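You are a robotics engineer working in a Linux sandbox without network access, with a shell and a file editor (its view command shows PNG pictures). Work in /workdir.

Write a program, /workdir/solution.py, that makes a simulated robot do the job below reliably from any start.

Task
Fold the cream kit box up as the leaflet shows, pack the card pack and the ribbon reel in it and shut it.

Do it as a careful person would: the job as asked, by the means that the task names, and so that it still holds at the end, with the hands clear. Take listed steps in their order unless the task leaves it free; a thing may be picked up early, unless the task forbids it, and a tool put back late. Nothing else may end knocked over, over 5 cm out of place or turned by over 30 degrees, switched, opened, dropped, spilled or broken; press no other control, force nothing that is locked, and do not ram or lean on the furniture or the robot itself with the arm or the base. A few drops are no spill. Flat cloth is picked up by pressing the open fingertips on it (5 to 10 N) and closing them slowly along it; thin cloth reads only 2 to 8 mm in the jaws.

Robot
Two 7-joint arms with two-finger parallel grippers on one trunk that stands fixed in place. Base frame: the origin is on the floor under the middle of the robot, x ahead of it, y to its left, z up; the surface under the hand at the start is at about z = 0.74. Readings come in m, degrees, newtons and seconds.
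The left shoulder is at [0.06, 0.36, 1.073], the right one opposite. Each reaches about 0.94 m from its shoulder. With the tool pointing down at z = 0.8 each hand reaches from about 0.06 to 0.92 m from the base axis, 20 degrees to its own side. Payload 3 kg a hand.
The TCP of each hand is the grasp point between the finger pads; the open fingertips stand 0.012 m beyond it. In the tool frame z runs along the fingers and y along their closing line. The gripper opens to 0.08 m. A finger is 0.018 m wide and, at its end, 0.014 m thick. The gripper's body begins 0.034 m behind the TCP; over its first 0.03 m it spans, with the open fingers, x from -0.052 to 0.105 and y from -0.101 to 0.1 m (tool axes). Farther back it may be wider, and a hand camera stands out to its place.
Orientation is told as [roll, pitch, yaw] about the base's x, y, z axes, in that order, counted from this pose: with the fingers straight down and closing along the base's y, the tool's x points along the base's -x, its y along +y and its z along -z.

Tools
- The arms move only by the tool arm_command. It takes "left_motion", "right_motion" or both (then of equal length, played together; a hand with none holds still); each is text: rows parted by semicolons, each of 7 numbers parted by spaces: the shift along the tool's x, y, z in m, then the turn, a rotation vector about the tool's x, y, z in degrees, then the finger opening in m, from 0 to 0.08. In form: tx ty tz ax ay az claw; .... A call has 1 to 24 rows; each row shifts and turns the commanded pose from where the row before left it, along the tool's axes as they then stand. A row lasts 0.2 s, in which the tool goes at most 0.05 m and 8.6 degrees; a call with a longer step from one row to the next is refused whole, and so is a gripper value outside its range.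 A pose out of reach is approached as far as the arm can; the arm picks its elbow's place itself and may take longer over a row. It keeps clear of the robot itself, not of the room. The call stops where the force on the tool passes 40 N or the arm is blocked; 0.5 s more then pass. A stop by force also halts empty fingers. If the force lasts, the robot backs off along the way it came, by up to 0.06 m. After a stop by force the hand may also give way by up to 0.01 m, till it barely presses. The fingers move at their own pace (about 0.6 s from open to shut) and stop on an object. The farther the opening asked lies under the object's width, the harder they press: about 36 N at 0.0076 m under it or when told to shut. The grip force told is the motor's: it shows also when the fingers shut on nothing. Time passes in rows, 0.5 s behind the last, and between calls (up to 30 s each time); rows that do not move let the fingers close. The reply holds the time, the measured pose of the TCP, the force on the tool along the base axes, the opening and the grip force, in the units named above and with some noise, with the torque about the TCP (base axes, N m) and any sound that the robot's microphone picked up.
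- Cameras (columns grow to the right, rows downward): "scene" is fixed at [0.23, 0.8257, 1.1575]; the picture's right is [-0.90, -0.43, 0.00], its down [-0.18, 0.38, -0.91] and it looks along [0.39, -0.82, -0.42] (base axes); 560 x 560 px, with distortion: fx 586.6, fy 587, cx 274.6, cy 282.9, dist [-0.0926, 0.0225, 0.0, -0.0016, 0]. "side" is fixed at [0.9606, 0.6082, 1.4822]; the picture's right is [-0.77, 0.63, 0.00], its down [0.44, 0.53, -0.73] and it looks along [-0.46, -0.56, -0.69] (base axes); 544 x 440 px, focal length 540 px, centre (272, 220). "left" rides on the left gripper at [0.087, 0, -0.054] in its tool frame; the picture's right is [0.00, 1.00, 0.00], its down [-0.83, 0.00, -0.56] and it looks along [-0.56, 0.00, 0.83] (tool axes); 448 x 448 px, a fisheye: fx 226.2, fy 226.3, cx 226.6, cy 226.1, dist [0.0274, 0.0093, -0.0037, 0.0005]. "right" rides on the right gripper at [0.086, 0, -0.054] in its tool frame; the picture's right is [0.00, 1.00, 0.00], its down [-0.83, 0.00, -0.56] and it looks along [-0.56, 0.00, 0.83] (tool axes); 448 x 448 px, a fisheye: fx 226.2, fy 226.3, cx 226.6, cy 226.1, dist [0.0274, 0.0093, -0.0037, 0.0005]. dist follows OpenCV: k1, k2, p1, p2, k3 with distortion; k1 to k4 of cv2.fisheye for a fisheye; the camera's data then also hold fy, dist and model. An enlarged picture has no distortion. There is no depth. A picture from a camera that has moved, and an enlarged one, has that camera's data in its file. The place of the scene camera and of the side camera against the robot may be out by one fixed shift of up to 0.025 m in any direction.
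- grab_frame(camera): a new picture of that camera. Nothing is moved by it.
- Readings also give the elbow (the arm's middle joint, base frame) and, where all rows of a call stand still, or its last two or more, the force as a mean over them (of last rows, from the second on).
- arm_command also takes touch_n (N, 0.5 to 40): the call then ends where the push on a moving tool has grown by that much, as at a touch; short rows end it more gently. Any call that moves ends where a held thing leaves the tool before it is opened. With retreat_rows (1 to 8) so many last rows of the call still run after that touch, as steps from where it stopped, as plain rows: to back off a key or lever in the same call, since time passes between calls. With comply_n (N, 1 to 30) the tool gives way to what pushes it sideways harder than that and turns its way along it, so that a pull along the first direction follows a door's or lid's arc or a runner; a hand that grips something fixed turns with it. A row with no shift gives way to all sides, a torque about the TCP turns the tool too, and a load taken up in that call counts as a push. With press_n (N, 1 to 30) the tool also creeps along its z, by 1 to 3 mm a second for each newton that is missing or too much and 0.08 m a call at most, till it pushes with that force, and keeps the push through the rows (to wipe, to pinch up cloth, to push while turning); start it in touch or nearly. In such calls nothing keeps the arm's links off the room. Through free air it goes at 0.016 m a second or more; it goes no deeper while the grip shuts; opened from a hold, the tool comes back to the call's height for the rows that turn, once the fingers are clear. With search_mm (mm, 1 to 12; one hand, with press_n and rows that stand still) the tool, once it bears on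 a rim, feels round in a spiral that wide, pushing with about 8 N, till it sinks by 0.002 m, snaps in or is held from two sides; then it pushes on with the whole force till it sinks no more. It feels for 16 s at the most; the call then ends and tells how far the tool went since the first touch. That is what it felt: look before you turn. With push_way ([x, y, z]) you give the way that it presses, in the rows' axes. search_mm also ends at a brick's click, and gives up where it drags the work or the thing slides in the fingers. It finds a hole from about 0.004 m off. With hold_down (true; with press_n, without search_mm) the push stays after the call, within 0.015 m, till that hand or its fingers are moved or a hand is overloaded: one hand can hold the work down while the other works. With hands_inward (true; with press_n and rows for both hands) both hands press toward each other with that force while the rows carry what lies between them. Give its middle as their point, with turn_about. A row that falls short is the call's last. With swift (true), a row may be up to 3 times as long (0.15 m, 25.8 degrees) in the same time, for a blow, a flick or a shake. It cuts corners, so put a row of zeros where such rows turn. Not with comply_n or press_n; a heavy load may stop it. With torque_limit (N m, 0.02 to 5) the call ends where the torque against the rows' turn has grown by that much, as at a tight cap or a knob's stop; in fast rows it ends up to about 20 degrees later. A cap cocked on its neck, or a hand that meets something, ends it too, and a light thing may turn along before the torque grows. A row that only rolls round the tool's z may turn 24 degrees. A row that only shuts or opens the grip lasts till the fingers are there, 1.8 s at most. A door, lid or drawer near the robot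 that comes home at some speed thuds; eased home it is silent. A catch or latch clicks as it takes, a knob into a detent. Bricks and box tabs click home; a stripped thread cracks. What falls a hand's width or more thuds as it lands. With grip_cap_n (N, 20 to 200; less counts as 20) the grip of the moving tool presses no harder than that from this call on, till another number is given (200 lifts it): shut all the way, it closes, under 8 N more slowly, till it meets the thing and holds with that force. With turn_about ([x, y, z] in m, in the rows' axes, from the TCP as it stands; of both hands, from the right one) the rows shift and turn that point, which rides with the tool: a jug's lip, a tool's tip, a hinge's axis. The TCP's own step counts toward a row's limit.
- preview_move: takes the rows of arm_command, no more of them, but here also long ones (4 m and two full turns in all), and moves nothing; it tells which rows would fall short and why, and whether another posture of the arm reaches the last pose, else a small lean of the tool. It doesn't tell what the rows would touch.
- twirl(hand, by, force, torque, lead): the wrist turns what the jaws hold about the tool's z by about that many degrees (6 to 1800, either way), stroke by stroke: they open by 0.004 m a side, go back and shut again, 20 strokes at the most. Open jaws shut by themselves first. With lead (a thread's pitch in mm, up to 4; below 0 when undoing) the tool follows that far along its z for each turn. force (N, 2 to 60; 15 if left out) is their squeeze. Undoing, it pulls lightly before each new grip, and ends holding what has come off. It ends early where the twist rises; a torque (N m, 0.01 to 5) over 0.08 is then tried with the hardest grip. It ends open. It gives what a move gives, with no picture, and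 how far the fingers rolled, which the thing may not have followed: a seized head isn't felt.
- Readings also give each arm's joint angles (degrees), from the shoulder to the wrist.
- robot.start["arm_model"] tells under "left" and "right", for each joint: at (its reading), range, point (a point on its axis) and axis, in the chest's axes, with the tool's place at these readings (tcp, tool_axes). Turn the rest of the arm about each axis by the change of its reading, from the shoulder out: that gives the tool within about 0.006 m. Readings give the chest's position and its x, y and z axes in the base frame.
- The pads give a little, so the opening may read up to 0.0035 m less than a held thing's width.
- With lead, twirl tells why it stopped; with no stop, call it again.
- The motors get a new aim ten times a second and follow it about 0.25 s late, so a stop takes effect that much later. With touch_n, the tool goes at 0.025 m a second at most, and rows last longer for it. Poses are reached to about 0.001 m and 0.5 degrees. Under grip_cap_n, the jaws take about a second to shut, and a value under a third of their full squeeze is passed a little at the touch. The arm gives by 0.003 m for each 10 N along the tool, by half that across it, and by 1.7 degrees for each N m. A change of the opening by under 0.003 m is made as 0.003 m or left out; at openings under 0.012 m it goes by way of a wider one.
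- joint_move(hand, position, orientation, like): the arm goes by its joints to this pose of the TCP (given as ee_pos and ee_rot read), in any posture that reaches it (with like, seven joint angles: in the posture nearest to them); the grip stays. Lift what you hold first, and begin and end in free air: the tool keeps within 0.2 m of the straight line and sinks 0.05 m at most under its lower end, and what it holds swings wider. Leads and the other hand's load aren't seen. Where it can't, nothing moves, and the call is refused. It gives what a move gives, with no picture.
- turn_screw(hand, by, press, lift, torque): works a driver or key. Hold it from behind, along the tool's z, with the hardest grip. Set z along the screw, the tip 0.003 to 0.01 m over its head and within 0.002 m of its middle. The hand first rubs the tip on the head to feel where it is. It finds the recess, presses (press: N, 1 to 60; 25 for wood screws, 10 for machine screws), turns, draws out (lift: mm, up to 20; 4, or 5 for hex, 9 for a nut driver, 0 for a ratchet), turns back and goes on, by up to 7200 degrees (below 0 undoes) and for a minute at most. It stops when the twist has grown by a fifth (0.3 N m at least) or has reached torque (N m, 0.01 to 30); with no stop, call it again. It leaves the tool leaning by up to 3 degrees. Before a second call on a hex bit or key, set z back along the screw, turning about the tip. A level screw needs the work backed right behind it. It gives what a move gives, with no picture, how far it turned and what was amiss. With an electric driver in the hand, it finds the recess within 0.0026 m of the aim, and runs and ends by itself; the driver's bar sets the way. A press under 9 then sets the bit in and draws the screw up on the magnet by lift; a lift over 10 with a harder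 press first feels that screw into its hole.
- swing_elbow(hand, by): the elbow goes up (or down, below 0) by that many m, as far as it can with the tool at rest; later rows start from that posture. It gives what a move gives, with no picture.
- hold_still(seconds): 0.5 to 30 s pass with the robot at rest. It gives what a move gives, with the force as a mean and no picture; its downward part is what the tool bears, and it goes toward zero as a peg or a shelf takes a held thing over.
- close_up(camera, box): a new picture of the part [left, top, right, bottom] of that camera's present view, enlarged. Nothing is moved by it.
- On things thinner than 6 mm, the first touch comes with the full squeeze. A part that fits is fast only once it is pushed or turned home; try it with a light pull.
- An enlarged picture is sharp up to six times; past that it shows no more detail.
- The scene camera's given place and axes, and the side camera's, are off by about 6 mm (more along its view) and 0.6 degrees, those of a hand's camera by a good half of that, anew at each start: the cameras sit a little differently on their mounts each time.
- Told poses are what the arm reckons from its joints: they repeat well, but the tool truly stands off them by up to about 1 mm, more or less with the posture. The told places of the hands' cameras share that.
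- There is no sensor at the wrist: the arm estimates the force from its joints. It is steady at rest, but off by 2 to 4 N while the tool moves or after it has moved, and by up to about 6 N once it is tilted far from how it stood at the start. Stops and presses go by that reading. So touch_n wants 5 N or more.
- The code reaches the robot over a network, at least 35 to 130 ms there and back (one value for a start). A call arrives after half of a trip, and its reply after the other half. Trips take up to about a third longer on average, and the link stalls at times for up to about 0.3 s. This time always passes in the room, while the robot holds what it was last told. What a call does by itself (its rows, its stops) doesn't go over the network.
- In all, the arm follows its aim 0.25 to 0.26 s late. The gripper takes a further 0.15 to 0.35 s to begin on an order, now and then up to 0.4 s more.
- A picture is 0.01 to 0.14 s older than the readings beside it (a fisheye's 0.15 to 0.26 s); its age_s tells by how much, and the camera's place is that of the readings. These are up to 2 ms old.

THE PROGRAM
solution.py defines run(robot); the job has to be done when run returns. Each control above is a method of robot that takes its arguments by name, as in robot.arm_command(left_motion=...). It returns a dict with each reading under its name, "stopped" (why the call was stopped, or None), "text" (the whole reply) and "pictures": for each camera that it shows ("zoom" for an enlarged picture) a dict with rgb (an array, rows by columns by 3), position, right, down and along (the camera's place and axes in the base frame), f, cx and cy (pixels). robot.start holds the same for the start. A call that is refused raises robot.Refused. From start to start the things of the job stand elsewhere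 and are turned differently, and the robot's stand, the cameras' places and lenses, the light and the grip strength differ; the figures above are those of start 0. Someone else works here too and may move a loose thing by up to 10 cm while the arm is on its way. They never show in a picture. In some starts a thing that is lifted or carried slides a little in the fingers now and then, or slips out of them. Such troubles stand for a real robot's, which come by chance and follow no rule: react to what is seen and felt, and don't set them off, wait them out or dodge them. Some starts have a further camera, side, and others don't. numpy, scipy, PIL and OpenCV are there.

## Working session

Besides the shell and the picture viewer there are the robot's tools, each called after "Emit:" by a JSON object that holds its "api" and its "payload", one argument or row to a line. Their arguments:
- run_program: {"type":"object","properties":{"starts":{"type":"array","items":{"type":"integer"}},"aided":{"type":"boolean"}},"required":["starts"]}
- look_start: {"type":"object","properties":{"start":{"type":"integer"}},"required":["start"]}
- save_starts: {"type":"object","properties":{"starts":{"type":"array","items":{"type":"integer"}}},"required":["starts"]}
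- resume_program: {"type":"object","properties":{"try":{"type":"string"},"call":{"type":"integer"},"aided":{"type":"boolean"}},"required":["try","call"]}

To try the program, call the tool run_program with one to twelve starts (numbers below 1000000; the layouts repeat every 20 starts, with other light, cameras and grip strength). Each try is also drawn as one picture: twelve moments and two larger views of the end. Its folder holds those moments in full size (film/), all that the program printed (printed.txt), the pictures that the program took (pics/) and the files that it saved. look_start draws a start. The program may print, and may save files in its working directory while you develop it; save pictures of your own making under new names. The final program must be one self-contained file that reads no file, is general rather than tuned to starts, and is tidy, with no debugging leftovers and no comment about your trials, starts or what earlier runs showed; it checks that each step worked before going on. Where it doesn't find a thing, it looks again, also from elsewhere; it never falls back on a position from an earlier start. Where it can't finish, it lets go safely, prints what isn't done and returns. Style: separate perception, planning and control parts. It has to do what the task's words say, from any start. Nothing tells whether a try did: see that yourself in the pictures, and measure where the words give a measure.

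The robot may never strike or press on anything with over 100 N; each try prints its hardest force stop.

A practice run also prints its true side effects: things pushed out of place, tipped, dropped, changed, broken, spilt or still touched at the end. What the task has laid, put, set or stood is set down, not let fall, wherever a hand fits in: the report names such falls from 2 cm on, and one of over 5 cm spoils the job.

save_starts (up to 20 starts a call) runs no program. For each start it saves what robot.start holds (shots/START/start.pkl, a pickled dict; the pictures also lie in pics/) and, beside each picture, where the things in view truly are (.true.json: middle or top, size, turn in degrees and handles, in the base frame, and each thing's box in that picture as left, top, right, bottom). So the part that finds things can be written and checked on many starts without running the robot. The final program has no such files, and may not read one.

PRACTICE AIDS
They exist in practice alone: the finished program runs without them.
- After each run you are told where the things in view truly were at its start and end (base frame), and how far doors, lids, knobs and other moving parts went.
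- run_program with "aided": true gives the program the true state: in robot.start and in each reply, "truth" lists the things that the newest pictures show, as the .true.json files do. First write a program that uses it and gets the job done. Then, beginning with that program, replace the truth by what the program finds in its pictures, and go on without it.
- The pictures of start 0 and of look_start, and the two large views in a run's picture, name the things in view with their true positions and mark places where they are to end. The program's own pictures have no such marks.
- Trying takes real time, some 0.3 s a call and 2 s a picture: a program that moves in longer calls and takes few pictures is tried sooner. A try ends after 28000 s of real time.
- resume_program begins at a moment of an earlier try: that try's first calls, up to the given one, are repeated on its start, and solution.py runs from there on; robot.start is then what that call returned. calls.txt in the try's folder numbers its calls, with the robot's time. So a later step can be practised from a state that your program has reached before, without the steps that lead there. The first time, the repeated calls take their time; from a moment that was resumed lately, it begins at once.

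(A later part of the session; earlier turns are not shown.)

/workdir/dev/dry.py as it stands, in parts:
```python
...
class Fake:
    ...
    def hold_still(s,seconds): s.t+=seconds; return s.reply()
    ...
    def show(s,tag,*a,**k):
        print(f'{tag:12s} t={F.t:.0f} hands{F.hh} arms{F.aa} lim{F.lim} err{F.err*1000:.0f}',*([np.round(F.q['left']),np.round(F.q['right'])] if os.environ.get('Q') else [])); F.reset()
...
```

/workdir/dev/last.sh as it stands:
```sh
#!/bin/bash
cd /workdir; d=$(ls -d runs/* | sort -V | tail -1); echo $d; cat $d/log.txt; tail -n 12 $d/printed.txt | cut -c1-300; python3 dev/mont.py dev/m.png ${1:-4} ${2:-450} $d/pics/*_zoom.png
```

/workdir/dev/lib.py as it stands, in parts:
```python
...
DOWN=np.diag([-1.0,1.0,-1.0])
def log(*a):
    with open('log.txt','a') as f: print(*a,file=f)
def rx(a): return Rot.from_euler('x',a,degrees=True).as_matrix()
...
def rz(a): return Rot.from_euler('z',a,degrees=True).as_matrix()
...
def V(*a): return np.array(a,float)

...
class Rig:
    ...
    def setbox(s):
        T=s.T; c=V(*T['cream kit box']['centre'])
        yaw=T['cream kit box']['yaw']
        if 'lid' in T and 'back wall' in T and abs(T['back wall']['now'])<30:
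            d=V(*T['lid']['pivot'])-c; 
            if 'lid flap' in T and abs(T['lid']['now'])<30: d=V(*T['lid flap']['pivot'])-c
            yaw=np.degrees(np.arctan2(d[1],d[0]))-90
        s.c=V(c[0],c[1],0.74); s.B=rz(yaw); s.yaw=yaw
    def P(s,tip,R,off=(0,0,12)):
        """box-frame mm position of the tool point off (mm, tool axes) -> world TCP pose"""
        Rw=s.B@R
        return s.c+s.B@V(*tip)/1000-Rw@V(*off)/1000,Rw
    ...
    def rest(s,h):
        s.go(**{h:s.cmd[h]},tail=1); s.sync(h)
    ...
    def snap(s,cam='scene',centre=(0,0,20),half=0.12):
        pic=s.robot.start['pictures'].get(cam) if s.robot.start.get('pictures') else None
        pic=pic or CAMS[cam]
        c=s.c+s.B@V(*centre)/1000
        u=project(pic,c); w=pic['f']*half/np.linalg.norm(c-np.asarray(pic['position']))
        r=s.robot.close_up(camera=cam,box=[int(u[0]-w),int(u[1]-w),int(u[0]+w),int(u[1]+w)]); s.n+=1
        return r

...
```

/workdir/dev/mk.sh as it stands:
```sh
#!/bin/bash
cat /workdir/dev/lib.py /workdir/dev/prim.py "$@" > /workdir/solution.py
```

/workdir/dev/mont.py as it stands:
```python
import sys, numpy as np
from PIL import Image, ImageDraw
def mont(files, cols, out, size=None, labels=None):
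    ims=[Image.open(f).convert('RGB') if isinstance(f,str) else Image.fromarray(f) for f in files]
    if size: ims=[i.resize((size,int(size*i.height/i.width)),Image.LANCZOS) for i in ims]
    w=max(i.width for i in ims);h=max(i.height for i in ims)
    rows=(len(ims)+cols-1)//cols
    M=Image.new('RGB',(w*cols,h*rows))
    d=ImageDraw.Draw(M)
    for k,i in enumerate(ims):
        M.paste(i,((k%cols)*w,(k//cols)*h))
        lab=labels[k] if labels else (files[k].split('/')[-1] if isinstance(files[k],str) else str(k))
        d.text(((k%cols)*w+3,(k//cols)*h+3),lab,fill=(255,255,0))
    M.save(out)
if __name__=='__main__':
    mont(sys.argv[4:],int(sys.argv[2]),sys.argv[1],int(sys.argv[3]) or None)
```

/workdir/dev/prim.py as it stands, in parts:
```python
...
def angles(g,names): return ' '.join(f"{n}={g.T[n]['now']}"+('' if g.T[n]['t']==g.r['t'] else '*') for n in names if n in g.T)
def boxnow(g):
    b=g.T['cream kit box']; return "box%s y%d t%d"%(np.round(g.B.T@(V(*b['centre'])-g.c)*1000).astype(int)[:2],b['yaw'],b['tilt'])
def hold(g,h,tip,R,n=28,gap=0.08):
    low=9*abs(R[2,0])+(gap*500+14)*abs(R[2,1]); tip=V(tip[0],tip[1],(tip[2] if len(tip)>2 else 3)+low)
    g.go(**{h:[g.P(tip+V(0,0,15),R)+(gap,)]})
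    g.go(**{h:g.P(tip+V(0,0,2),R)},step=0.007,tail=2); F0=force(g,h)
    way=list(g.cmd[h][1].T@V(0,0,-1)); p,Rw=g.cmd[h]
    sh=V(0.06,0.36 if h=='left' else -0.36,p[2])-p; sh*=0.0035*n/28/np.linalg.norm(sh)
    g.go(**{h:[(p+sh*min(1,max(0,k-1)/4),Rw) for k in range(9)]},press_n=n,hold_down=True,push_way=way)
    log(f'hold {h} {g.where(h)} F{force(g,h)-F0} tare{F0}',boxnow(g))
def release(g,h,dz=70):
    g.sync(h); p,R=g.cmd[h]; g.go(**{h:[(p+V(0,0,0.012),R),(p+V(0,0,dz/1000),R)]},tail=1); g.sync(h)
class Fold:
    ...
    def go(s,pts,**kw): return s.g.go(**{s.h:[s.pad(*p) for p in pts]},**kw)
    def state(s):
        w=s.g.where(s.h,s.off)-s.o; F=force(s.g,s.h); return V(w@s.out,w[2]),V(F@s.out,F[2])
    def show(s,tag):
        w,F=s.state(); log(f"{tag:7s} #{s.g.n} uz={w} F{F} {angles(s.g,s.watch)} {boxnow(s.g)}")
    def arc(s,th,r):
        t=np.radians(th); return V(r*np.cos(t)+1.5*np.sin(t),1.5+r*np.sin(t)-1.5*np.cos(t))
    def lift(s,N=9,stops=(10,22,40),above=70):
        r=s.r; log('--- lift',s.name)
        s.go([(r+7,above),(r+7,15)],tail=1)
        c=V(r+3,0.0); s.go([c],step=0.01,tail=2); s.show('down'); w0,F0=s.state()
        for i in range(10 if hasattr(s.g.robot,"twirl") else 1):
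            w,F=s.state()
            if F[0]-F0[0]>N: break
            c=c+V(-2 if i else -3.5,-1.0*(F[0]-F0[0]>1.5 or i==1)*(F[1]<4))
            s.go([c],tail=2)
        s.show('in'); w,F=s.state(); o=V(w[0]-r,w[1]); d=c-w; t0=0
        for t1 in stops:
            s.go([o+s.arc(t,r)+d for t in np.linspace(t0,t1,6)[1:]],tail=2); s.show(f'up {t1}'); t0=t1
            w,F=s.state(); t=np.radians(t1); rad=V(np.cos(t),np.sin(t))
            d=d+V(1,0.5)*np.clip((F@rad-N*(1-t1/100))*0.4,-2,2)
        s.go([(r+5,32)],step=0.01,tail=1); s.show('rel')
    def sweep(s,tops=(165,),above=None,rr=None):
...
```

View /workdir/dev/m.png

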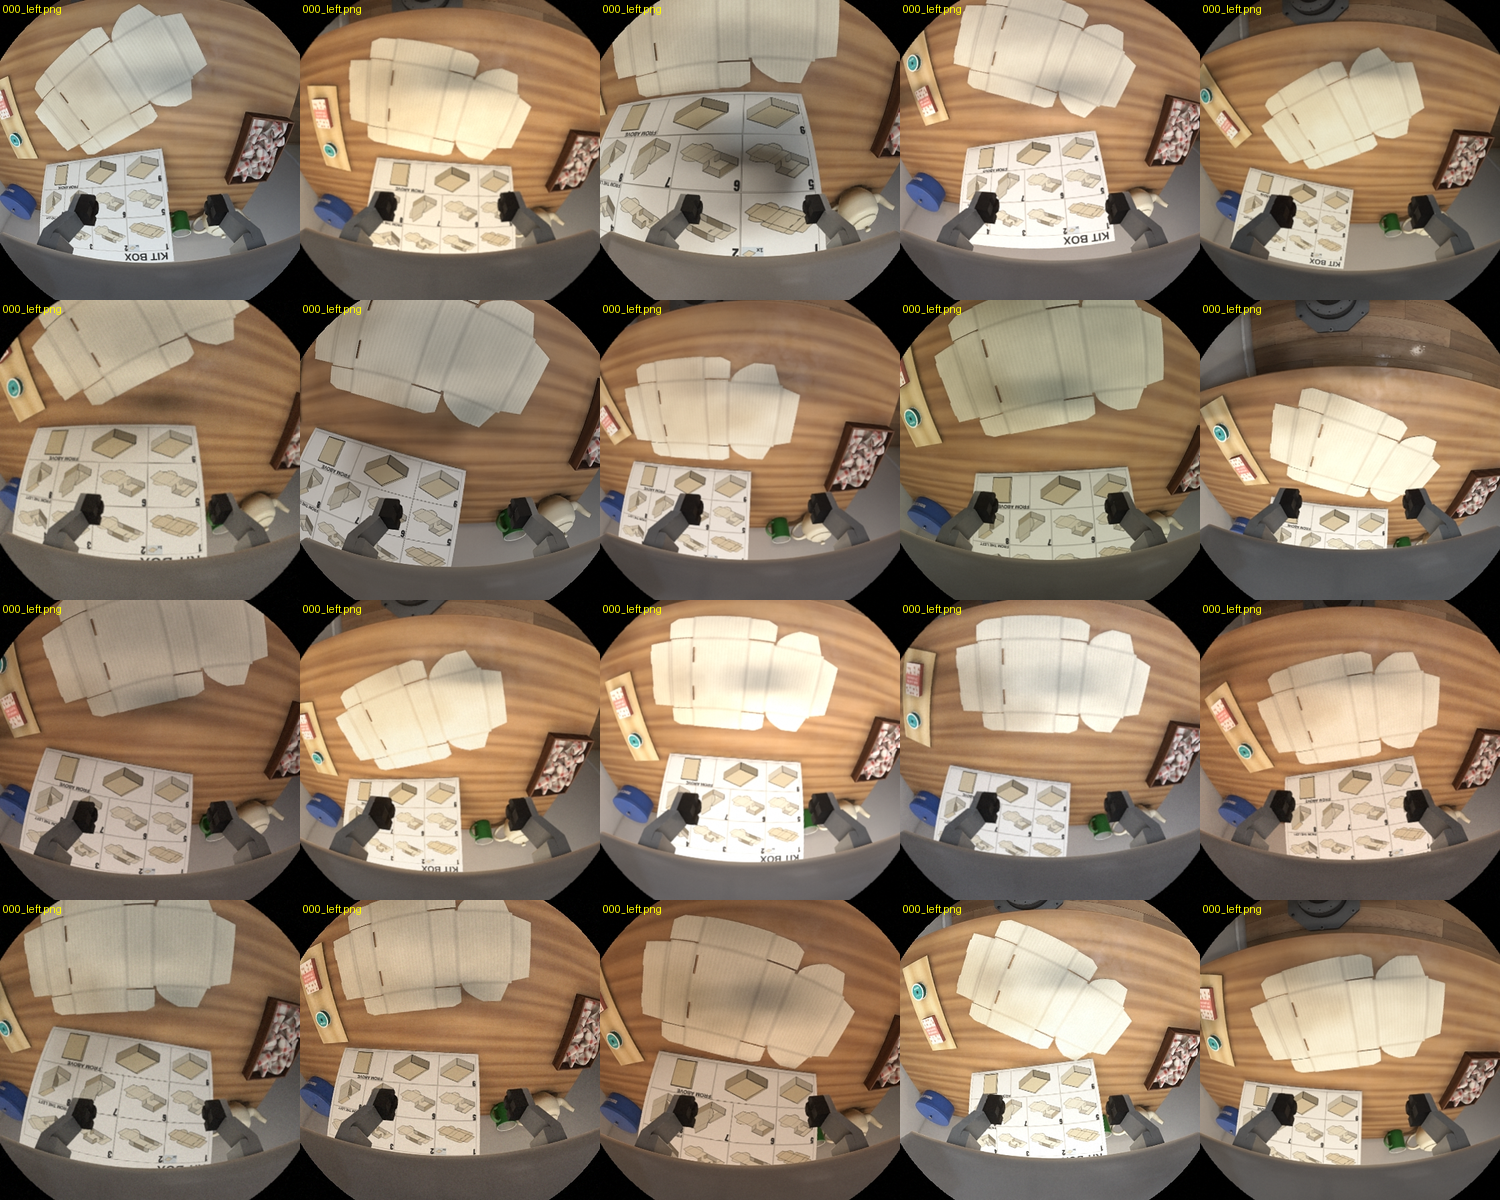

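```bash
cd /workdir; cat > dev/e9.py <<'E'
def run(robot):
    g=Rig(robot); g.setbox()
    RL=rx(-30)@rz(75)@DOWN; RL=rx(-30)@rz(90)@DOWN
    g.go(left=g.P((0,140,120),RL)+(0.08,),right=g.P((60,-120,160),rz(90)@DOWN)+(0.08,))
    hold(g,'left',(0,62),RL,30); g.show('h1'); g.setbox()
    f=Fold(g,'right','right side',(86.5,-53),(1,0),90,53); f.lift(N=7); g.show('liftR')
    f.go([(58,70)]); g.setbox()
    f=Fold(g,'right','left side',(-86.5,-53),(-1,0),90,53); f.lift(N=7); g.show('liftL')
    f.go([(58,70)]); release(g,'left',20); g.setbox()
    hold(g,'left',(0,165),RL); g.show('h3'); g.setbox()
    Fold(g,'right','left side',(-86.5,30),(-1,0),90,53,watch=['lid']).sweep((120,140,155,168),70); g.show('sweepL')
    g.setbox()
    Fold(g,'right','right side',(86.5,30),(1,0),90,53,watch=['lid']).sweep((175,),90); g.show('sweepR')
    robot.hold_still(seconds=25); g.rest('right'); g.show('+25s',['left side','right side'])
    g.snap('scene',(0,0,40),0.2)
E
bash dev/mk.sh dev/e9.py; for p in "" "0.42 0.16 0" "0.55 0.16 0" "0.42 0.04 0"; do echo "-- $p"; Q=1 python3 dev/dry.py 16 $p; done
```

```text
-- 
h1           t=8 hands(73, 'cam', 'block') arms(110, 'fore2', 'w6') lim(27, 'r', 4) err0 [ 16.  33.  14. 126.  74.  19.  50.] [ 15.  22.  11. 115.  -6.  44. -64.]
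liftR        t=19 hands(36, 'cam', 'bar') arms(21, 'w6', 'w6') lim(49, 'r', 2) err0 [ 16.  33.  14. 126.  74.  19.  50.] [ 20.  46.  10.  94.  -9.  44. -60.]
liftL        t=32 hands(8, 'cam', 'block') arms(31, 'w6', 'w6') lim(33, 'r', 4) err0 [ 16.  33.  14. 126.  74.  19.  50.] [ 30.  24.   8. 139. -18.  16. -40.]
h3           t=38 hands(36, 'cam', 'pilot') arms(54, 'w6', 'pilot') lim(34, 'r', 4) err0 [  8.  29.  10. 133.  74.  24.  40.] [ 28.  18.  11. 140. -15.  21. -42.]
sweepL       t=70 hands(27, 'cam', 'block') arms(42, 'cam', 'l7') lim(37, 'r', 4) err0 [  8.  29.  10. 133.  74.  24.  40.] [ 33.  22.  13. 128. -14.  29. -37.]
sweepR       t=84 hands(27, 'cam', 'block') arms(40, 'cam', 'l7') lim(43, 'r', 2) err0 [  8.  29.  10. 133.  74.  24.  40.] [ 26.  44.  13.  87.  -9.  52. -53.]
+25s         t=110 hands(49, 'cam', 'bar') arms(61, 'w6', 'w6') lim(55, 'r', 2) err0 [  8.  29.  10. 133.  74.  24.  40.] [ 26.  44.  13.  87.  -9.  52. -53.]
-- 0.42 0.16 0
h1           t=8 hands(73, 'cam', 'block') arms(96, 'w6', 'block') lim(15, 'l', 4) err0 [ 14.  20.   3. 149.  87.  28.  22.] [ 25.  19.  19. 120.  -9.  42. -40.]
liftR        t=19 hands(36, 'cam', 'bar') arms(54, 'w6', 'l7') lim(51, 'r', 2) err0 [ 14.  20.   3. 149.  87.  28.  22.] [ 30.  45.  16.  98. -14.  42. -38.]
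liftL        t=31 hands(7, 'cam', 'block') arms(38, 'w6', 'l7') lim(43, 'r', 4) err0 [ 14.  20.   3. 149.  87.  28.  22.] [ 46.  28.  14. 130. -24.  23. -10.]
h3           t=38 hands(36, 'cam', 'pilot') arms(68, 'w6', 'pilot') lim(22, 'l', 4) err0 [  5.  19.  -6. 151.  75.  33.  18.] [ 43.  23.  17. 131. -21.  27. -13.]
sweepL       t=70 hands(26, 'cam', 'block') arms(41, 'cam', 'l7') lim(48, 'r', 4) err0 [  5.  19.  -6. 151.  75.  33.  18.] [ 47.  30.  18. 114. -20.  37. -12.]
sweepR       t=84 hands(26, 'cam', 'block') arms(39, 'cam', 'l7') lim(41, 'r', 2) err0 [  5.  19.  -6. 151.  75.  33.  18.] [ 36.  47.  18.  84. -13.  53. -33.]
+25s         t=110 hands(48, 'cam', 'bar') arms(67, 'w6', 'pilot') lim(52, 'r', 2) err0 [  5.  19.  -6. 151.  75.  33.  18.] [ 36.  47.  18.  84. -13.  53. -33.]
-- 0.55 0.16 0
h1           t=8 hands(73, 'cam', 'block') arms(101, 'w6', 'block') lim(28, 'r', 4) err0 [  6.  30.   5. 130.  65.  30.  41.] [ 21.  34.  18.  95. -12.  52. -47.]
liftR        t=19 hands(35, 'cam', 'bar') arms(41, 'w6', 'w6') lim(33, 'r', 2) err0 [  6.  30.   5. 130.  65.  30.  41.] [ 28.  63.  15.  64. -14.  58. -47.]
liftL        t=31 hands(7, 'cam', 'block') arms(33, 'w6', 'l7') lim(40, 'r', 2) err0 [  6.  30.   5. 130.  65.  30.  41.] [ 36.  36.  14. 115. -22.  29. -24.]
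h3           t=38 hands(36, 'cam', 'pilot') arms(56, 'w6', 'pilot') lim(42, 'l', 4) err0 [ -1.  29.  -1. 131.  59.  36.  35.] [ 35.  32.  16. 116. -20.  33. -25.]
sweepL       t=70 hands(26, 'cam', 'block') arms(41, 'cam', 'l7') lim(42, 'r', 2) err0 [ -1.  29.  -1. 131.  59.  36.  35.] [ 40.  40.  17.  98. -19.  43. -24.]
sweepR       t=84 hands(26, 'cam', 'block') arms(39, 'cam', 'l7') lim(0, 'r', 2) err40 [ -1.  29.  -1. 131.  59.  36.  35.] [ 42.  79.   2.  22.  -0.  81. -47.]
+25s         t=110 hands(48, 'cam', 'bar') arms(71, 'fore2', 'w6') lim(16, 'r', 4) err1 [ -1.  29.  -1. 131.  59.  36.  35.] [ 42.  79.   2.  22.  -0.  81. -47.]
-- 0.42 0.04 0
h1           t=8 hands(73, 'cam', 'block') arms(96, 'w6', 'block') lim(18, 'l', 4) err0 [ 22.  24.  12. 142.  96.  20.  29.] [ 21.   7.  12. 136.  -2.  37. -55.]
liftR        t=19 hands(36, 'cam', 'bar') arms(37, 'w6', 'w6') lim(42, 'r', 4) err0 [ 22.  24.  12. 142.  96.  20.  29.] [ 26.  34.  10. 117.  -7.  32. -49.]
liftL        t=31 hands(8, 'cam', 'block') arms(35, 'w6', 'l7') lim(23, 'r', 4) err0 [ 22.  24.  12. 142.  96.  20.  29.] [ 43.  18.   7. 149. -23.  12. -17.]
h3           t=38 hands(36, 'cam', 'pilot') arms(65, 'w6', 'pilot') lim(23, 'r', 4) err0 [ 14.  20.   5. 149.  89.  26.  23.] [ 39.  11.  13. 151. -17.  17. -22.]
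sweepL       t=70 hands(27, 'cam', 'block') arms(42, 'cam', 'l7') lim(27, 'r', 4) err0 [ 14.  20.   5. 149.  89.  26.  23.] [ 41.  17.  16. 137. -16.  26. -19.]
sweepR       t=84 hands(27, 'cam', 'block') arms(40, 'cam', 'l7') lim(42, 'r', 4) err0 [ 14.  20.   5. 149.  89.  26.  23.] [ 29.  33.  15. 109.  -9.  42. -41.]
+25s         t=110 hands(49, 'cam', 'bar') arms(69, 'w6', 'pilot') lim(65, 'r', 4) err0 [ 14.  20.   5. 149.  89.  26.  23.] [ 29.  33.  15. 109.  -9.  42. -41.]
```

```bash
cd /workdir; python3 - <<'E'
s=open('dev/e9.py').read()
s=s.replace("    f.go([(58,70)]); g.setbox()\n","    f.go([(58,60)]); g.go(right=g.P((0,-80,60),f.R)); g.setbox()\n")
open('dev/e9.py','w').write(s)
E
bash dev/mk.sh dev/e9.py
```

```text
(no output)
```

Emit:
{"api": "run_program", "payload": {
  "starts": [16],
  "aided": true
}}

```text
start 16: the program ran to its end; ended at 119 s after 51 calls; force stops 0; side effects: kitbox lid is still touched; picture: runs/014_start16/film.png
truly, at the start (base frame, m): cream kit box middle [0.537, 0.017, 0.741], turned 4.0 degrees; card pack middle [0.539, -0.259, 0.756], turned -85.0 degrees; cream kit box inside top [0.536, 0.019, 0.743], turned 4.0 degrees; ribbon reel middle [0.669, -0.255, 0.756], turned -88.0 degrees; cream kit box right back ear middle [0.643, 0.117, 0.741], turned to 0.0 degrees (shut 90.0, open 0.0); cream kit box right lid wing middle [0.625, 0.208, 0.741], turned to 0.0 degrees (shut 90.0, open 0.0); cream kit box right side middle [0.649, 0.025, 0.741], turned to -0.0 degrees (shut 90.0, open 0.0); cream kit box back wall middle [0.53, 0.11, 0.741], turned to -0.0 degrees (shut 90.0, open 0.0); cream kit box lid middle [0.524, 0.198, 0.741], turned to -0.0 degrees (shut 90.0, open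 0.0); leaflet middle [0.888, -0.013, 0.873], turned -93.0 degrees; cream kit box right front ear middle [0.656, -0.067, 0.741], turned to -0.0 degrees (shut 90.0, open 0.0); cream kit box lid flap middle [0.519, 0.281, 0.741], turned to 0.0 degrees (shut 90.0, open 0.0); goods board middle [0.609, -0.257, 0.744], turned -88.0 degrees; cream kit box left back ear middle [0.417, 0.102, 0.741], turned to 0.0 degrees (shut 90.0, open 0.0); cream kit box front wall middle [0.543, -0.076, 0.741], turned to -0.0 degrees (shut 90.0, open 0.0); cream kit box left lid wing middle [0.423, 0.194, 0.741], turned to 0.0 degrees (shut 90.0, open 0.0)
truly, at the end (base frame, m): cream kit box middle [0.535, 0.02, 0.742], turned 4.0 degrees; card pack middle [0.539, -0.259, 0.756], turned -85.0 degrees; cream kit box inside top [0.535, 0.021, 0.743], turned 4.0 degrees; ribbon reel middle [0.669, -0.255, 0.756], turned -88.0 degrees; cream kit box lid middle [0.522, 0.201, 0.741], turned to 0.1 degrees (shut 90.0, open 0.0); cream kit box back wall middle [0.529, 0.113, 0.741], turned to -0.1 degrees (shut 90.0, open 0.0); cream kit box lid flap middle [0.516, 0.284, 0.741], turned to 0.1 degrees (shut 90.0, open 0.0); cream kit box right lid wing middle [0.623, 0.211, 0.742], turned to 0.2 degrees (shut 90.0, open 0.0); cream kit box left lid wing middle [0.421, 0.196, 0.742], turned to 0.3 degrees (shut 90.0, open 0.0); cream kit box right side middle [0.648, 0.028, 0.745], turned to 6.7 degrees (shut 90.0, open 0.0); cream kit box right back ear middle [0.641, 0.12, 0.745], turned to 0.9 degrees (shut 90.0, open 0.0); cream kit box left back ear middle [0.416, 0.104, 0.742], turned to 1.0 degrees (shut 90.0, open 0.0); cream kit box right front ear middle [0.654, -0.064, 0.745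], turned to -0.0 degrees (shut 90.0, open 0.0); cream kit box front wall middle [0.542, -0.073, 0.742], turned to 0.0 degrees (shut 90.0, open 0.0); cream kit box wall top middle [0.544, -0.103, 0.742], turned to -0.0 degrees (shut 90.0, open 0.0); cream kit box left side middle [0.422, 0.012, 0.742], turned to 0.5 degrees (shut 90.0, open 0.0)
truly, parts that move: cream kit box right back ear turns from 90 (shut) to 0 (open) degrees: 0 at the start, 0 to 2.3 on the way, 0.9 at the end; cream kit box right lid wing turns from 90 (shut) to 0 (open) degrees: 0 at the start, 0 to 0.2 on the way, 0.2 at the end; cream kit box right side turns from 90 (shut) to 0 (open) degrees: -0 at the start, -0 to 12.7 on the way, 6.7 at the end; cream kit box back wall turns from 90 (shut) to 0 (open) degrees: -0 at the start, -0.1 to 3.2 on the way, -0.1 at the end; cream kit box lid turns from 90 (shut) to 0 (open) degrees: -0 at the start, -0.1 to 0.1 on the way, 0.1 at the end; cream kit box right front ear turns from 90 (shut) to 0 (open) degrees: -0 at the start, -0 to -0 on the way, -0 at the end; cream kit box lid flap turns from 90 (shut) to 0 (open) degrees: 0 at the start, 0 to 0.1 on the way, 0.1 at the end; cream kit box left back ear turns from 90 (shut) to 0 (open) degrees: 0 at the start, 0 to 3 on the way, 1 at the end
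```

```bash
cd /workdir; bash dev/last.sh 3 450 | cut -c1-170
```

```text
runs/014_start16
hold left [-0.5 61.2  7. ] F[ 0.5 -2.8 31.1] tare[-0.8  1.4 -1. ] box[0 0] y4 t0
h1         #4 t=8 L [-0.5 61.2  7. ] e[0. 0. 0.] F[-0.3 -1.5 30.1] box[0 0 1] y4 t0
--- lift right side
down    #6 uz=[56.1  0.6] F[-1.4  5.1] right side=0.1 box[0 0] y4 t0
in      #9 uz=[51.5  0.4] F[7.4 0.4] right side=0.1 box[-1  1] y4 t0
up 10   #10 uz=[50.3  7.5] F[6.7 0.1] right side=5.6 box[-2  1] y3 t1
up 22   #11 uz=[48.2 18.6] F[ 9.4 -1.8] right side=12.7 box[-2  1] y3 t3
up 40   #12 uz=[38.2 32.5] F[-0.9 -1.3] right side=5.1 box[-3  1] y3 t0
rel     #13 uz=[58.4 32.4] F[ 1.  -0.3] right side=5.1 box[-3  1] y3 t0
liftR      #13 t=22 R [104.9 -53.7  34.6] e[ 0.4 -0.7  0.4] F[ 1.   0.9 -0.3] box[-3  1  1] y3 t0
--- lift left side
down    #17 uz=[55.  1.] F[1.2 5.9] left side=0.1 box[0 0] y3 t0
in      #19 uz=[53.   0.4] F[9.5 7.2] left side=0.1 box[0 0] y3 t0
up 10   #20 uz=[51.1  6.2] F[ 5.1 -2. ] left side=3.1 box[1 1] y4 t1
up 22   #21 uz=[45.4 17.7] F[ 1.  -1.4] left side=0.6 box[2 1] y4 t0
up 40   #22 uz=[35.5 31.5] F[ 1.6 -0.9] left side=0.6 box[2 1] y4 t0
rel     #23 uz=[57.4 31. ] F[-0.9  0.8] left side=0.6 box[2 1] y4 t0
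liftL      #23 t=38 R [-104.   -52.6   33.4] e[ 0.6  0.4 -0.8] F[ 0.9 -0.5  0.8] box[2 1 1] y4 t0
hold left [  0.7 164.2   7.2] F[ 2.9 -3.8 28.5] tare[-1.   2.1 -1.1] box[0 0] y4 t0
h3         #28 t=45 L [  0.7 164.2   7.2] e[0. 0. 0.] F[ 1.9 -1.7 27.4] box[0 0 2] y4 t0
--- sweep left side
60      #31 uz=[28.4 40.6] F[-0.3 -0.7] left side=0.6 lid=0.1 box[-1  0] y4 t0
90      #32 uz=[ 0.2 41.3] F[ 2.6 -0.4] left side=0.6 lid=0.1 box[-1  0] y4 t0
o120    #33 uz=[-20.9  37.3] F[2.8 0.5] left side=0.6 lid=0.1 box[-1  0] y4 t0
rel     #34 uz=[41.6 41.5] F[0.4 1.9] left side=0.5 lid=0.1 box[-1  0] y4 t0
o140    #35 uz=[-32.6  28.3] F[-0.1  1.1] left side=0.5 lid=0.1 box[-1  0] y4 t0
rel     #36 uz=[41.6 41.2] F[-0.8  1.8] left side=0.5 lid=0.1 box[-1  0] y4 t0
o155    #37 uz=[-38.8  19.9] F[1.5 1.3] left side=0.5 lid=0.1 box[-1  0] y4 t0
rel     #38 uz=[41.4 41. ] F[-0.5 -0.1] left side=0.5 lid=0.1 box[-1  1] y4 t0
o168    #39 uz=[-42.   10.5] F[0.3 0.6] left side=0.5 lid=0.1 box[-1  1] y4 t0
rel     #40 uz=[40.9 40.9] F[1. 2.] left side=0.5 lid=0.1 box[-1  1] y4 t0
sweepL     #41 t=78 R [-87.8  29.4  90.7] e[ 1.8 -0.7 -1.5] F[ 0.1  0.9 -1. ] box[-1  1  2] y4 t0
--- sweep right side
60      #44 uz=[30.8 40.8] F[ 0.9 -0.9] right side=6.7 lid=0.1 box[0 0] y4 t0
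90      #45 uz=[ 2.7 40.9] F[-1.3  0.1] right side=6.7 lid=0.1 box[0 0] y4 t0
o175    #46 uz=[-40.5   6. ] F[-0.8 -0.1] right side=6.7 lid=0.1 box[0 0] y4 t0
rel     #47 uz=[44.2 41.3] F[-2.  -0.9] right side=6.7 lid=0.1 box[0 0] y4 t0
sweepR     #48 t=92 R [90.8 29.5 91.8] e[ 1.2 -0.5 -0.4] F[ 0.7 -0.6  0.5] box[0 0 2] y4 t0
+25s       #49 t=119 R [90.8 29.7 91.7] e[0. 0. 0.] F[ 0.1 -0.4  0. ] box[0 0 2] y4 t0 | left side=0.5 | right side=6.7
```

```bash
cd /workdir; sed -i "s/hold(g,'left',(0,62),RL,30)/hold(g,'left',(0,47),RL,30)/; s/f.lift(N=7)/f.lift(N=9,stops=(7,14,22,31,40))/g" dev/e9.py; sed -i "s/(0,-80,60)/(0,-95,60)/" dev/e9.py; bash dev/mk.sh dev/e9.py;  python3 dev/dry.py 16 | head -4
```

```text
h1           t=8 hands(72, 'cam', 'block') arms(97, 'fore2', 'w6') lim(27, 'r', 4) err0
liftR        t=23 hands(21, 'cam', 'bar') arms(7, 'w6', 'w6') lim(49, 'r', 2) err0
liftL        t=40 hands(12, 'cam', 'pilot') arms(16, 'w6', 'w6') lim(33, 'r', 4) err0
h3           t=46 hands(23, 'cam', 'bar') arms(40, 'w6', 'pilot') lim(34, 'r', 4) err0
```

```bash
cd /workdir; sed -i "s/RL=rx(-30)@rz(75)@DOWN; RL=rx(-30)@rz(90)@DOWN/RL=rx(-37)@rz(90)@DOWN/" dev/e9.py; bash dev/mk.sh dev/e9.py;  python3 dev/dry.py 16 | head -6
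```

```text
h1           t=8 hands(77, 'cam', 'block') arms(115, 'w6', 'block') lim(27, 'r', 4) err0
liftR        t=23 hands(35, 'cam', 'bar') arms(32, 'w6', 'w6') lim(49, 'r', 2) err0
liftL        t=40 hands(25, 'cam', 'pilot') arms(36, 'w6', 'w6') lim(33, 'r', 4) err0
h3           t=46 hands(31, 'cam', 'pilot') arms(71, 'w6', 'pilot') lim(34, 'r', 4) err0
sweepL       t=78 hands(40, 'cam', 'block') arms(54, 'cam', 'l7') lim(37, 'r', 4) err0
sweepR       t=92 hands(40, 'cam', 'block') arms(53, 'cam', 'l7') lim(43, 'r', 2) err0
```

Emit:
{"api": "run_program", "payload": {
  "starts": [16],
  "aided": true
}}

```text
start 16: the program ran to its end; ended at 133 s after 59 calls; force stops 0; side effects: kitbox lid is still touched; picture: runs/015_start16/film.png
truly, at the start (base frame, m): cream kit box middle [0.537, 0.017, 0.741], turned 4.0 degrees; card pack middle [0.539, -0.259, 0.756], turned -85.0 degrees; cream kit box inside top [0.536, 0.019, 0.743], turned 4.0 degrees; ribbon reel middle [0.669, -0.255, 0.756], turned -88.0 degrees; cream kit box right back ear middle [0.643, 0.117, 0.741], turned to 0.0 degrees (shut 90.0, open 0.0); cream kit box right lid wing middle [0.625, 0.208, 0.741], turned to 0.0 degrees (shut 90.0, open 0.0); cream kit box right side middle [0.649, 0.025, 0.741], turned to -0.0 degrees (shut 90.0, open 0.0); cream kit box back wall middle [0.53, 0.11, 0.741], turned to -0.0 degrees (shut 90.0, open 0.0); cream kit box lid middle [0.524, 0.198, 0.741], turned to -0.0 degrees (shut 90.0, open 0.0); leaflet middle [0.888, -0.013, 0.873], turned -93.0 degrees; cream kit box right front ear middle [0.656, -0.067, 0.741], turned to -0.0 degrees (shut 90.0, open 0.0); cream kit box lid flap middle [0.519, 0.281,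 0.741], turned to 0.0 degrees (shut 90.0, open 0.0); goods board middle [0.609, -0.257, 0.744], turned -88.0 degrees; cream kit box left back ear middle [0.417, 0.102, 0.741], turned to 0.0 degrees (shut 90.0, open 0.0); cream kit box front wall middle [0.543, -0.076, 0.741], turned to -0.0 degrees (shut 90.0, open 0.0); cream kit box left lid wing middle [0.423, 0.194, 0.741], turned to 0.0 degrees (shut 90.0, open 0.0)
truly, at the end (base frame, m): cream kit box middle [0.535, 0.02, 0.742], turned 4.0 degrees; card pack middle [0.539, -0.259, 0.756], turned -85.0 degrees; cream kit box inside top [0.535, 0.021, 0.743], turned 4.0 degrees; ribbon reel middle [0.669, -0.255, 0.756], turned -88.0 degrees; cream kit box lid middle [0.522, 0.201, 0.741], turned to 0.1 degrees (shut 90.0, open 0.0); cream kit box back wall middle [0.528, 0.113, 0.741], turned to -0.1 degrees (shut 90.0, open 0.0); cream kit box lid flap middle [0.515, 0.284, 0.741], turned to 0.1 degrees (shut 90.0, open 0.0); cream kit box right lid wing middle [0.623, 0.211, 0.742], turned to 0.2 degrees (shut 90.0, open 0.0); cream kit box left lid wing middle [0.42, 0.196, 0.742], turned to 0.2 degrees (shut 90.0, open 0.0); cream kit box right side middle [0.647, 0.028, 0.743], turned to 3.6 degrees (shut 90.0, open 0.0); cream kit box right back ear middle [0.641, 0.12, 0.743], turned to 0.1 degrees (shut 90.0, open 0.0); cream kit box left back ear middle [0.415, 0.104, 0.743], turned to 0.1 degrees (shut 90.0, open 0.0); cream kit box right front ear middle [0.654, -0.064, 0.743], turned to 0.0 degrees (shut 90.0, open 0.0); cream kit box front wall middle [0.541, -0.073, 0.742], turned to 0.0 degrees (shut 90.0, open 0.0); cream kit box wall top middle [0.544, -0.103, 0.742], turned to -0.0 degrees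 (shut 90.0, open 0.0); cream kit box left side middle [0.422, 0.012, 0.742], turned to 2.1 degrees (shut 90.0, open 0.0)
truly, parts that move: cream kit box right back ear turns from 90 (shut) to 0 (open) degrees: 0 at the start, 0 to 0.2 on the way, 0.1 at the end; cream kit box right lid wing turns from 90 (shut) to 0 (open) degrees: 0 at the start, 0 to 0.2 on the way, 0.2 at the end; cream kit box right side turns from 90 (shut) to 0 (open) degrees: -0 at the start, -0 to 18.6 on the way, 3.6 at the end; cream kit box back wall turns from 90 (shut) to 0 (open) degrees: -0 at the start, -0.1 to 0.3 on the way, -0.1 at the end; cream kit box lid turns from 90 (shut) to 0 (open) degrees: -0 at the start, -0.2 to 0.1 on the way, 0.1 at the end; cream kit box right front ear turns from 90 (shut) to 0 (open) degrees: -0 at the start, -0 to -0 on the way, 0 at the end; cream kit box lid flap turns from 90 (shut) to 0 (open) degrees: 0 at the start, 0 to 0.1 on the way, 0.1 at the end; cream kit box left back ear turns from 90 (shut) to 0 (open) degrees: 0 at the start, 0 to 0.2 on the way, 0.1 at the end
```

```bash
cd /workdir; bash dev/last.sh 3 450 | cut -c1-170
```

```text
runs/015_start16
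hold left [ 0.2 46.4  7.9] F[ 3.5 -3.7 30.8] tare[-1.5  2.8 -0.8] box[0 0] y4 t0
h1         #4 t=8 L [ 0.2 46.4  7.9] e[0. 0. 0.] F[ 1.9 -0.8 30. ] box[0 0 1] y4 t0
--- lift right side
down    #6 uz=[56.   0.5] F[0.6 2.8] right side=0.1 box[0 0] y4 t0
in      #11 uz=[50.   0.4] F[12.1  3.9] right side=0.0 box[-2  1] y3 t0
up 7    #12 uz=[48.5  3.1] F[ 8.6 -0.4] right side=3.2 box[-3  1] y3 t0
up 14   #13 uz=[47.2  9.7] F[11.8 -1.8] right side=10.2 box[-4  1] y3 t0
up 22   #14 uz=[45.3 17.2] F[ 9.7 -1.9] right side=18.6 box[-4  1] y3 t0
up 31   #15 uz=[39.6 24.5] F[0.1 0.7] right side=3.4 box[-4  1] y3 t0
up 40   #16 uz=[32.9 30.1] F[ 0.5 -1.1] right side=3.4 box[-4  1] y3 t0
rel     #17 uz=[57.6 31.5] F[-1.3 -1.1] right side=3.4 box[-4  1] y3 t0
liftR      #17 t=29 R [104.2 -54.   33.7] e[-0.4 -1.  -0.5] F[-1.3  0.9 -1.1] box[-4  1  1] y3 t0
--- lift left side
down    #21 uz=[56.   0.5] F[1.2 6.6] left side=0.1 box[0 0] y3 t0
in      #25 uz=[50.9  0.5] F[11.5  6.1] left side=0.0 box[1 0] y3 t0
up 7    #26 uz=[49.   3.9] F[ 5.8 -1. ] left side=3.8 box[2 1] y4 t0
up 14   #27 uz=[47.5 10.2] F[ 7.5 -0.6] left side=10.6 box[3 1] y4 t0
up 22   #28 uz=[45.4 16.4] F[ 7.3 -1.9] left side=17.3 box[4 1] y4 t0
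up 31   #29 uz=[38.1 26.4] F[1.1 0.6] left side=2.0 box[4 1] y4 t0
up 40   #30 uz=[31.5 31.8] F[0.9 0.5] left side=2.0 box[4 1] y4 t0
rel     #31 uz=[57.7 31.5] F[-2.  -0.3] left side=2.0 box[4 1] y4 t0
liftL      #31 t=51 R [-104.3  -53.6   33.8] e[ 0.3 -0.6 -0.4] F[ 2.  -0.  -0.3] box[4 1 1] y4 t0
hold left [  0.5 164.8   8.2] F[ 1.6 -5.9 26.8] tare[-0.8  3.   0.2] box[0 0] y4 t0
h3         #36 t=58 L [  0.5 164.8   8.2] e[0. 0. 0.] F[ 0.8 -3.  27. ] box[0 0 2] y4 t0
--- sweep left side
60      #39 uz=[28.8 41.7] F[1.9 0.7] left side=2.0 lid=0.1 box[0 0] y4 t0
90      #40 uz=[ 1.1 42.2] F[ 0.5 -0.3] left side=2.0 lid=0.1 box[0 0] y4 t0
o120    #41 uz=[-19.9  38.9] F[1.9 0. ] left side=2.0 lid=0.1 box[0 0] y4 t0
rel     #42 uz=[42.6 42.1] F[-0.9  0.7] left side=2.1 lid=0.1 box[0 0] y4 t0
o140    #43 uz=[-32.2  29.8] F[1.2 0.8] left side=2.1 lid=0.1 box[0 0] y4 t0
rel     #44 uz=[42.6 42.2] F[-0.3  0.5] left side=2.1 lid=0.1 box[0 0] y4 t0
o155    #45 uz=[-38.   21.2] F[0.6 1.3] left side=2.1 lid=0.1 box[0 0] y4 t0
rel     #46 uz=[41.7 42.3] F[-0.4 -0.3] left side=2.1 lid=0.1 box[0 0] y4 t0
o168    #47 uz=[-41.5  11.6] F[1.3 1.7] left side=2.1 lid=0.1 box[0 1] y4 t0
rel     #48 uz=[42.1 42. ] F[ 0.8 -0.3] left side=2.1 lid=0.1 box[0 1] y4 t0
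sweepL     #49 t=91 R [-89.1  28.7  92.1] e[ 0.5 -1.3 -0.1] F[ 0.  -1.1 -0.7] box[0 1 2] y4 t0
--- sweep right side
60      #52 uz=[30.  41.6] F[-0.3 -0.3] right side=3.5 lid=0.1 box[0 0] y4 t0
90      #53 uz=[ 1.7 42.9] F[ 0.5 -0.1] right side=3.5 lid=0.1 box[0 0] y4 t0
o175    #54 uz=[-41.2   7. ] F[0.2 0.2] right side=3.5 lid=0.1 box[0 0] y4 t0
rel     #55 uz=[43.3 42.1] F[-2.1 -1.5] right side=3.5 lid=0.1 box[0 0] y4 t0
sweepR     #56 t=106 R [89.4 29.7 92.3] e[-0.2 -0.3  0.1] F[ 1.9 -0.6 -1.3] box[0 0 2] y4 t0
+25s       #57 t=133 R [89.5 30.  92.7] e[0. 0. 0.] F[ 1.2 -0.8 -0.5] box[0 0 2] y4 t0 | left side=2.1 | right side=3.6
```

```bash
cd /workdir; python3 - <<'E'
s=open('dev/prim.py').read()
a=s.index("    def show(s,tag):\n        w,F=s.state()"); b=s.index("    def arc(s")
s=s[:a]+'''    def show(s,tag):
        w,F=s.state(); t=np.radians(s.g.T[s.name]['now']); M=(F[0]*(w[1]-1.5)-F[1]*w[0])/1000
        log(f"{tag:7s} #{s.g.n} uz={w} F{F} M={M:.2f} {angles(s.g,s.watch)} {boxnow(s.g)}")
'''+s[b:]
s=s.replace("def lift(s,N=9,stops=(10,22,40),above=70):","def lift(s,N=9,stops=(10,22,40),above=70,th0=0):")
s=s.replace("s.go([(r+7,above),(r+7,15)],tail=1)","s.go([(r+7,above),(r+7,15)] if above else [(r+7,15)],tail=1)")
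s=s.replace("o=V(w[0]-r,w[1]); d=c-w; t0=0","o=w-s.arc(th0,r); d=c-w; t0=th0")
s=s.replace("s.go([(r+5,32)],step=0.01,tail=1); s.show('rel')","s.go([(r+5,w[1])],step=0.01,tail=1); s.show('rel')")
s=s.replace("np.clip((F@rad-N*(1-t1/100))*0.4,-2,2)","np.clip((F@rad-N*(1-(t1/70 if th0 else 0)))*0.4,-2,2)")
open('dev/prim.py','w').write(s)
E
cat > dev/e9.py <<'E'
def run(robot):
    g=Rig(robot); g.setbox()
    RL=rx(-37)@rz(90)@DOWN
    g.go(left=g.P((0,140,120),RL)+(0.08,),right=g.P((60,-120,160),rz(90)@DOWN)+(0.08,))
    hold(g,'left',(0,47),RL,30); g.show('h1'); g.setbox()
    f=Fold(g,'right','right side',(86.5,-53),(1,0),90,53); f.lift(N=11,stops=(7,14,20,25)); g.setbox()
    f.lift(N=7,stops=(12,20,28,36,44,52,60),above=0,th0=4)
    f.go([(58,60)]); g.go(right=g.P((0,-95,60),f.R)); g.setbox()
    f=Fold(g,'right','left side',(-86.5,-53),(-1,0),90,53); f.lift(N=11,stops=(7,14,20,25)); g.setbox()
    f.lift(N=7,stops=(12,20,28,36,44,52,60),above=0,th0=4)
    f.go([(58,70)]); release(g,'left',20); g.setbox()
    hold(g,'left',(0,155),RL,30); g.show('h3'); g.setbox()
    Fold(g,'right','left side',(-86.5,50),(-1,0),90,53,watch=['lid']).sweep((120,140,155,168),70); g.show('sweepL')
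    g.setbox()
    Fold(g,'right','right side',(86.5,50),(1,0),90,53,watch=['lid']).sweep((175,),90); g.show('sweepR')
    robot.hold_still(seconds=25); g.rest('right'); g.show('+25s',['left side','right side'])
    g.snap('scene',(0,0,40),0.2)
E
bash dev/mk.sh dev/e9.py;  python3 dev/dry.py 16 | head -6
```

```text
h1           t=8 hands(77, 'cam', 'block') arms(115, 'w6', 'block') lim(27, 'r', 4) err0Traceback (most recent call last):
  File "/workdir/dev/dry.py", line 54, in <module>
    G['run'](F)
    ~~~~~~~~^^^
  File "<string>", line 176, in run
  File "<string>", line 146, in lift
  File "<string>", line 139, in show
KeyError: 'left side'
```

Emit:
{"api": "run_program", "payload": {
  "starts": [16],
  "aided": true
}}

```text
start 16: the program ran to its end; ended at 123 s after 71 calls; force stops 1, the hardest at 41 N; side effects: kitbox lid is still touched; kitbox left side is still touched; picture: runs/016_start16/film.png
truly, at the start (base frame, m): cream kit box middle [0.537, 0.017, 0.741], turned 4.0 degrees; card pack middle [0.539, -0.259, 0.756], turned -85.0 degrees; cream kit box inside top [0.536, 0.019, 0.743], turned 4.0 degrees; ribbon reel middle [0.669, -0.255, 0.756], turned -88.0 degrees; cream kit box right back ear middle [0.643, 0.117, 0.741], turned to 0.0 degrees (shut 90.0, open 0.0); cream kit box right lid wing middle [0.625, 0.208, 0.741], turned to 0.0 degrees (shut 90.0, open 0.0); cream kit box right side middle [0.649, 0.025, 0.741], turned to -0.0 degrees (shut 90.0, open 0.0); cream kit box back wall middle [0.53, 0.11, 0.741], turned to -0.0 degrees (shut 90.0, open 0.0); cream kit box lid middle [0.524, 0.198, 0.741], turned to -0.0 degrees (shut 90.0, open 0.0); leaflet middle [0.888, -0.013, 0.873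], turned -93.0 degrees; cream kit box right front ear middle [0.656, -0.067, 0.741], turned to -0.0 degrees (shut 90.0, open 0.0); cream kit box lid flap middle [0.519, 0.281, 0.741], turned to 0.0 degrees (shut 90.0, open 0.0); goods board middle [0.609, -0.257, 0.744], turned -88.0 degrees; cream kit box left back ear middle [0.417, 0.102, 0.741], turned to 0.0 degrees (shut 90.0, open 0.0); cream kit box front wall middle [0.543, -0.076, 0.741], turned to -0.0 degrees (shut 90.0, open 0.0); cream kit box left lid wing middle [0.423, 0.194, 0.741], turned to 0.0 degrees (shut 90.0, open 0.0)
truly, at the end (base frame, m): cream kit box middle [0.544, 0.023, 0.741], turned 5.0 degrees; card pack middle [0.539, -0.259, 0.756], turned -85.0 degrees; cream kit box inside top [0.544, 0.024, 0.743], turned 5.0 degrees; ribbon reel middle [0.669, -0.255, 0.756], turned -88.0 degrees; cream kit box lid middle [0.527, 0.203, 0.741], turned to -0.0 degrees (shut 90.0, open 0.0); cream kit box back wall middle [0.535, 0.115, 0.741], turned to 0.0 degrees (shut 90.0, open 0.0); cream kit box left back ear middle [0.468, 0.108, 0.761], turned to -3.2 degrees (shut 90.0, open 0.0); cream kit box left side middle [0.478, 0.016, 0.759], turned to 137.7 degrees (shut 90.0, open 0.0); cream kit box lid flap middle [0.519, 0.286, 0.742], turned to 0.1 degrees (shut 90.0, open 0.0); cream kit box left lid wing middle [0.426, 0.196, 0.742], turned to 0.3 degrees (shut 90.0, open 0.0); cream kit box right lid wing middle [0.628, 0.216, 0.742], turned to 0.2 degrees (shut 90.0, open 0.0); cream kit box right back ear middle [0.645, 0.125, 0.754], turned to 0.1 degrees (shut 90.0, open 0.0); cream kit box right side middle [0.654, 0.033, 0.754], turned to 27.8 degrees (shut 90.0, open 0.0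); cream kit box front wall middle [0.553, -0.07, 0.742], turned to -0.0 degrees (shut 90.0, open 0.0); cream kit box left front ear middle [0.485, -0.076, 0.761], turned to -3.2 degrees (shut 90.0, open 0.0); cream kit box wall top middle [0.556, -0.1, 0.742], turned to 0.1 degrees (shut 90.0, open 0.0)
truly, parts that move: cream kit box right back ear turns from 90 (shut) to 0 (open) degrees: 0 at the start, 0 to 0.2 on the way, 0.1 at the end; cream kit box right lid wing turns from 90 (shut) to 0 (open) degrees: 0 at the start, 0 to 0.2 on the way, 0.2 at the end; cream kit box right side turns from 90 (shut) to 0 (open) degrees: -0 at the start, -0 to 60.7 on the way, 27.8 at the end; cream kit box back wall turns from 90 (shut) to 0 (open) degrees: -0 at the start, -0.7 to 0.3 on the way, 0 at the end; cream kit box lid turns from 90 (shut) to 0 (open) degrees: -0 at the start, -0.3 to 1.1 on the way, -0 at the end; cream kit box right front ear turns from 90 (shut) to 0 (open) degrees: -0 at the start, -0 to -0 on the way, 0 at the end; cream kit box lid flap turns from 90 (shut) to 0 (open) degrees: 0 at the start, 0 to 0.1 on the way, 0.1 at the end; cream kit box left back ear turns from 90 (shut) to 0 (open) degrees: 0 at the start, -10.4 to 0.2 on the way, -3.2 at the end
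```

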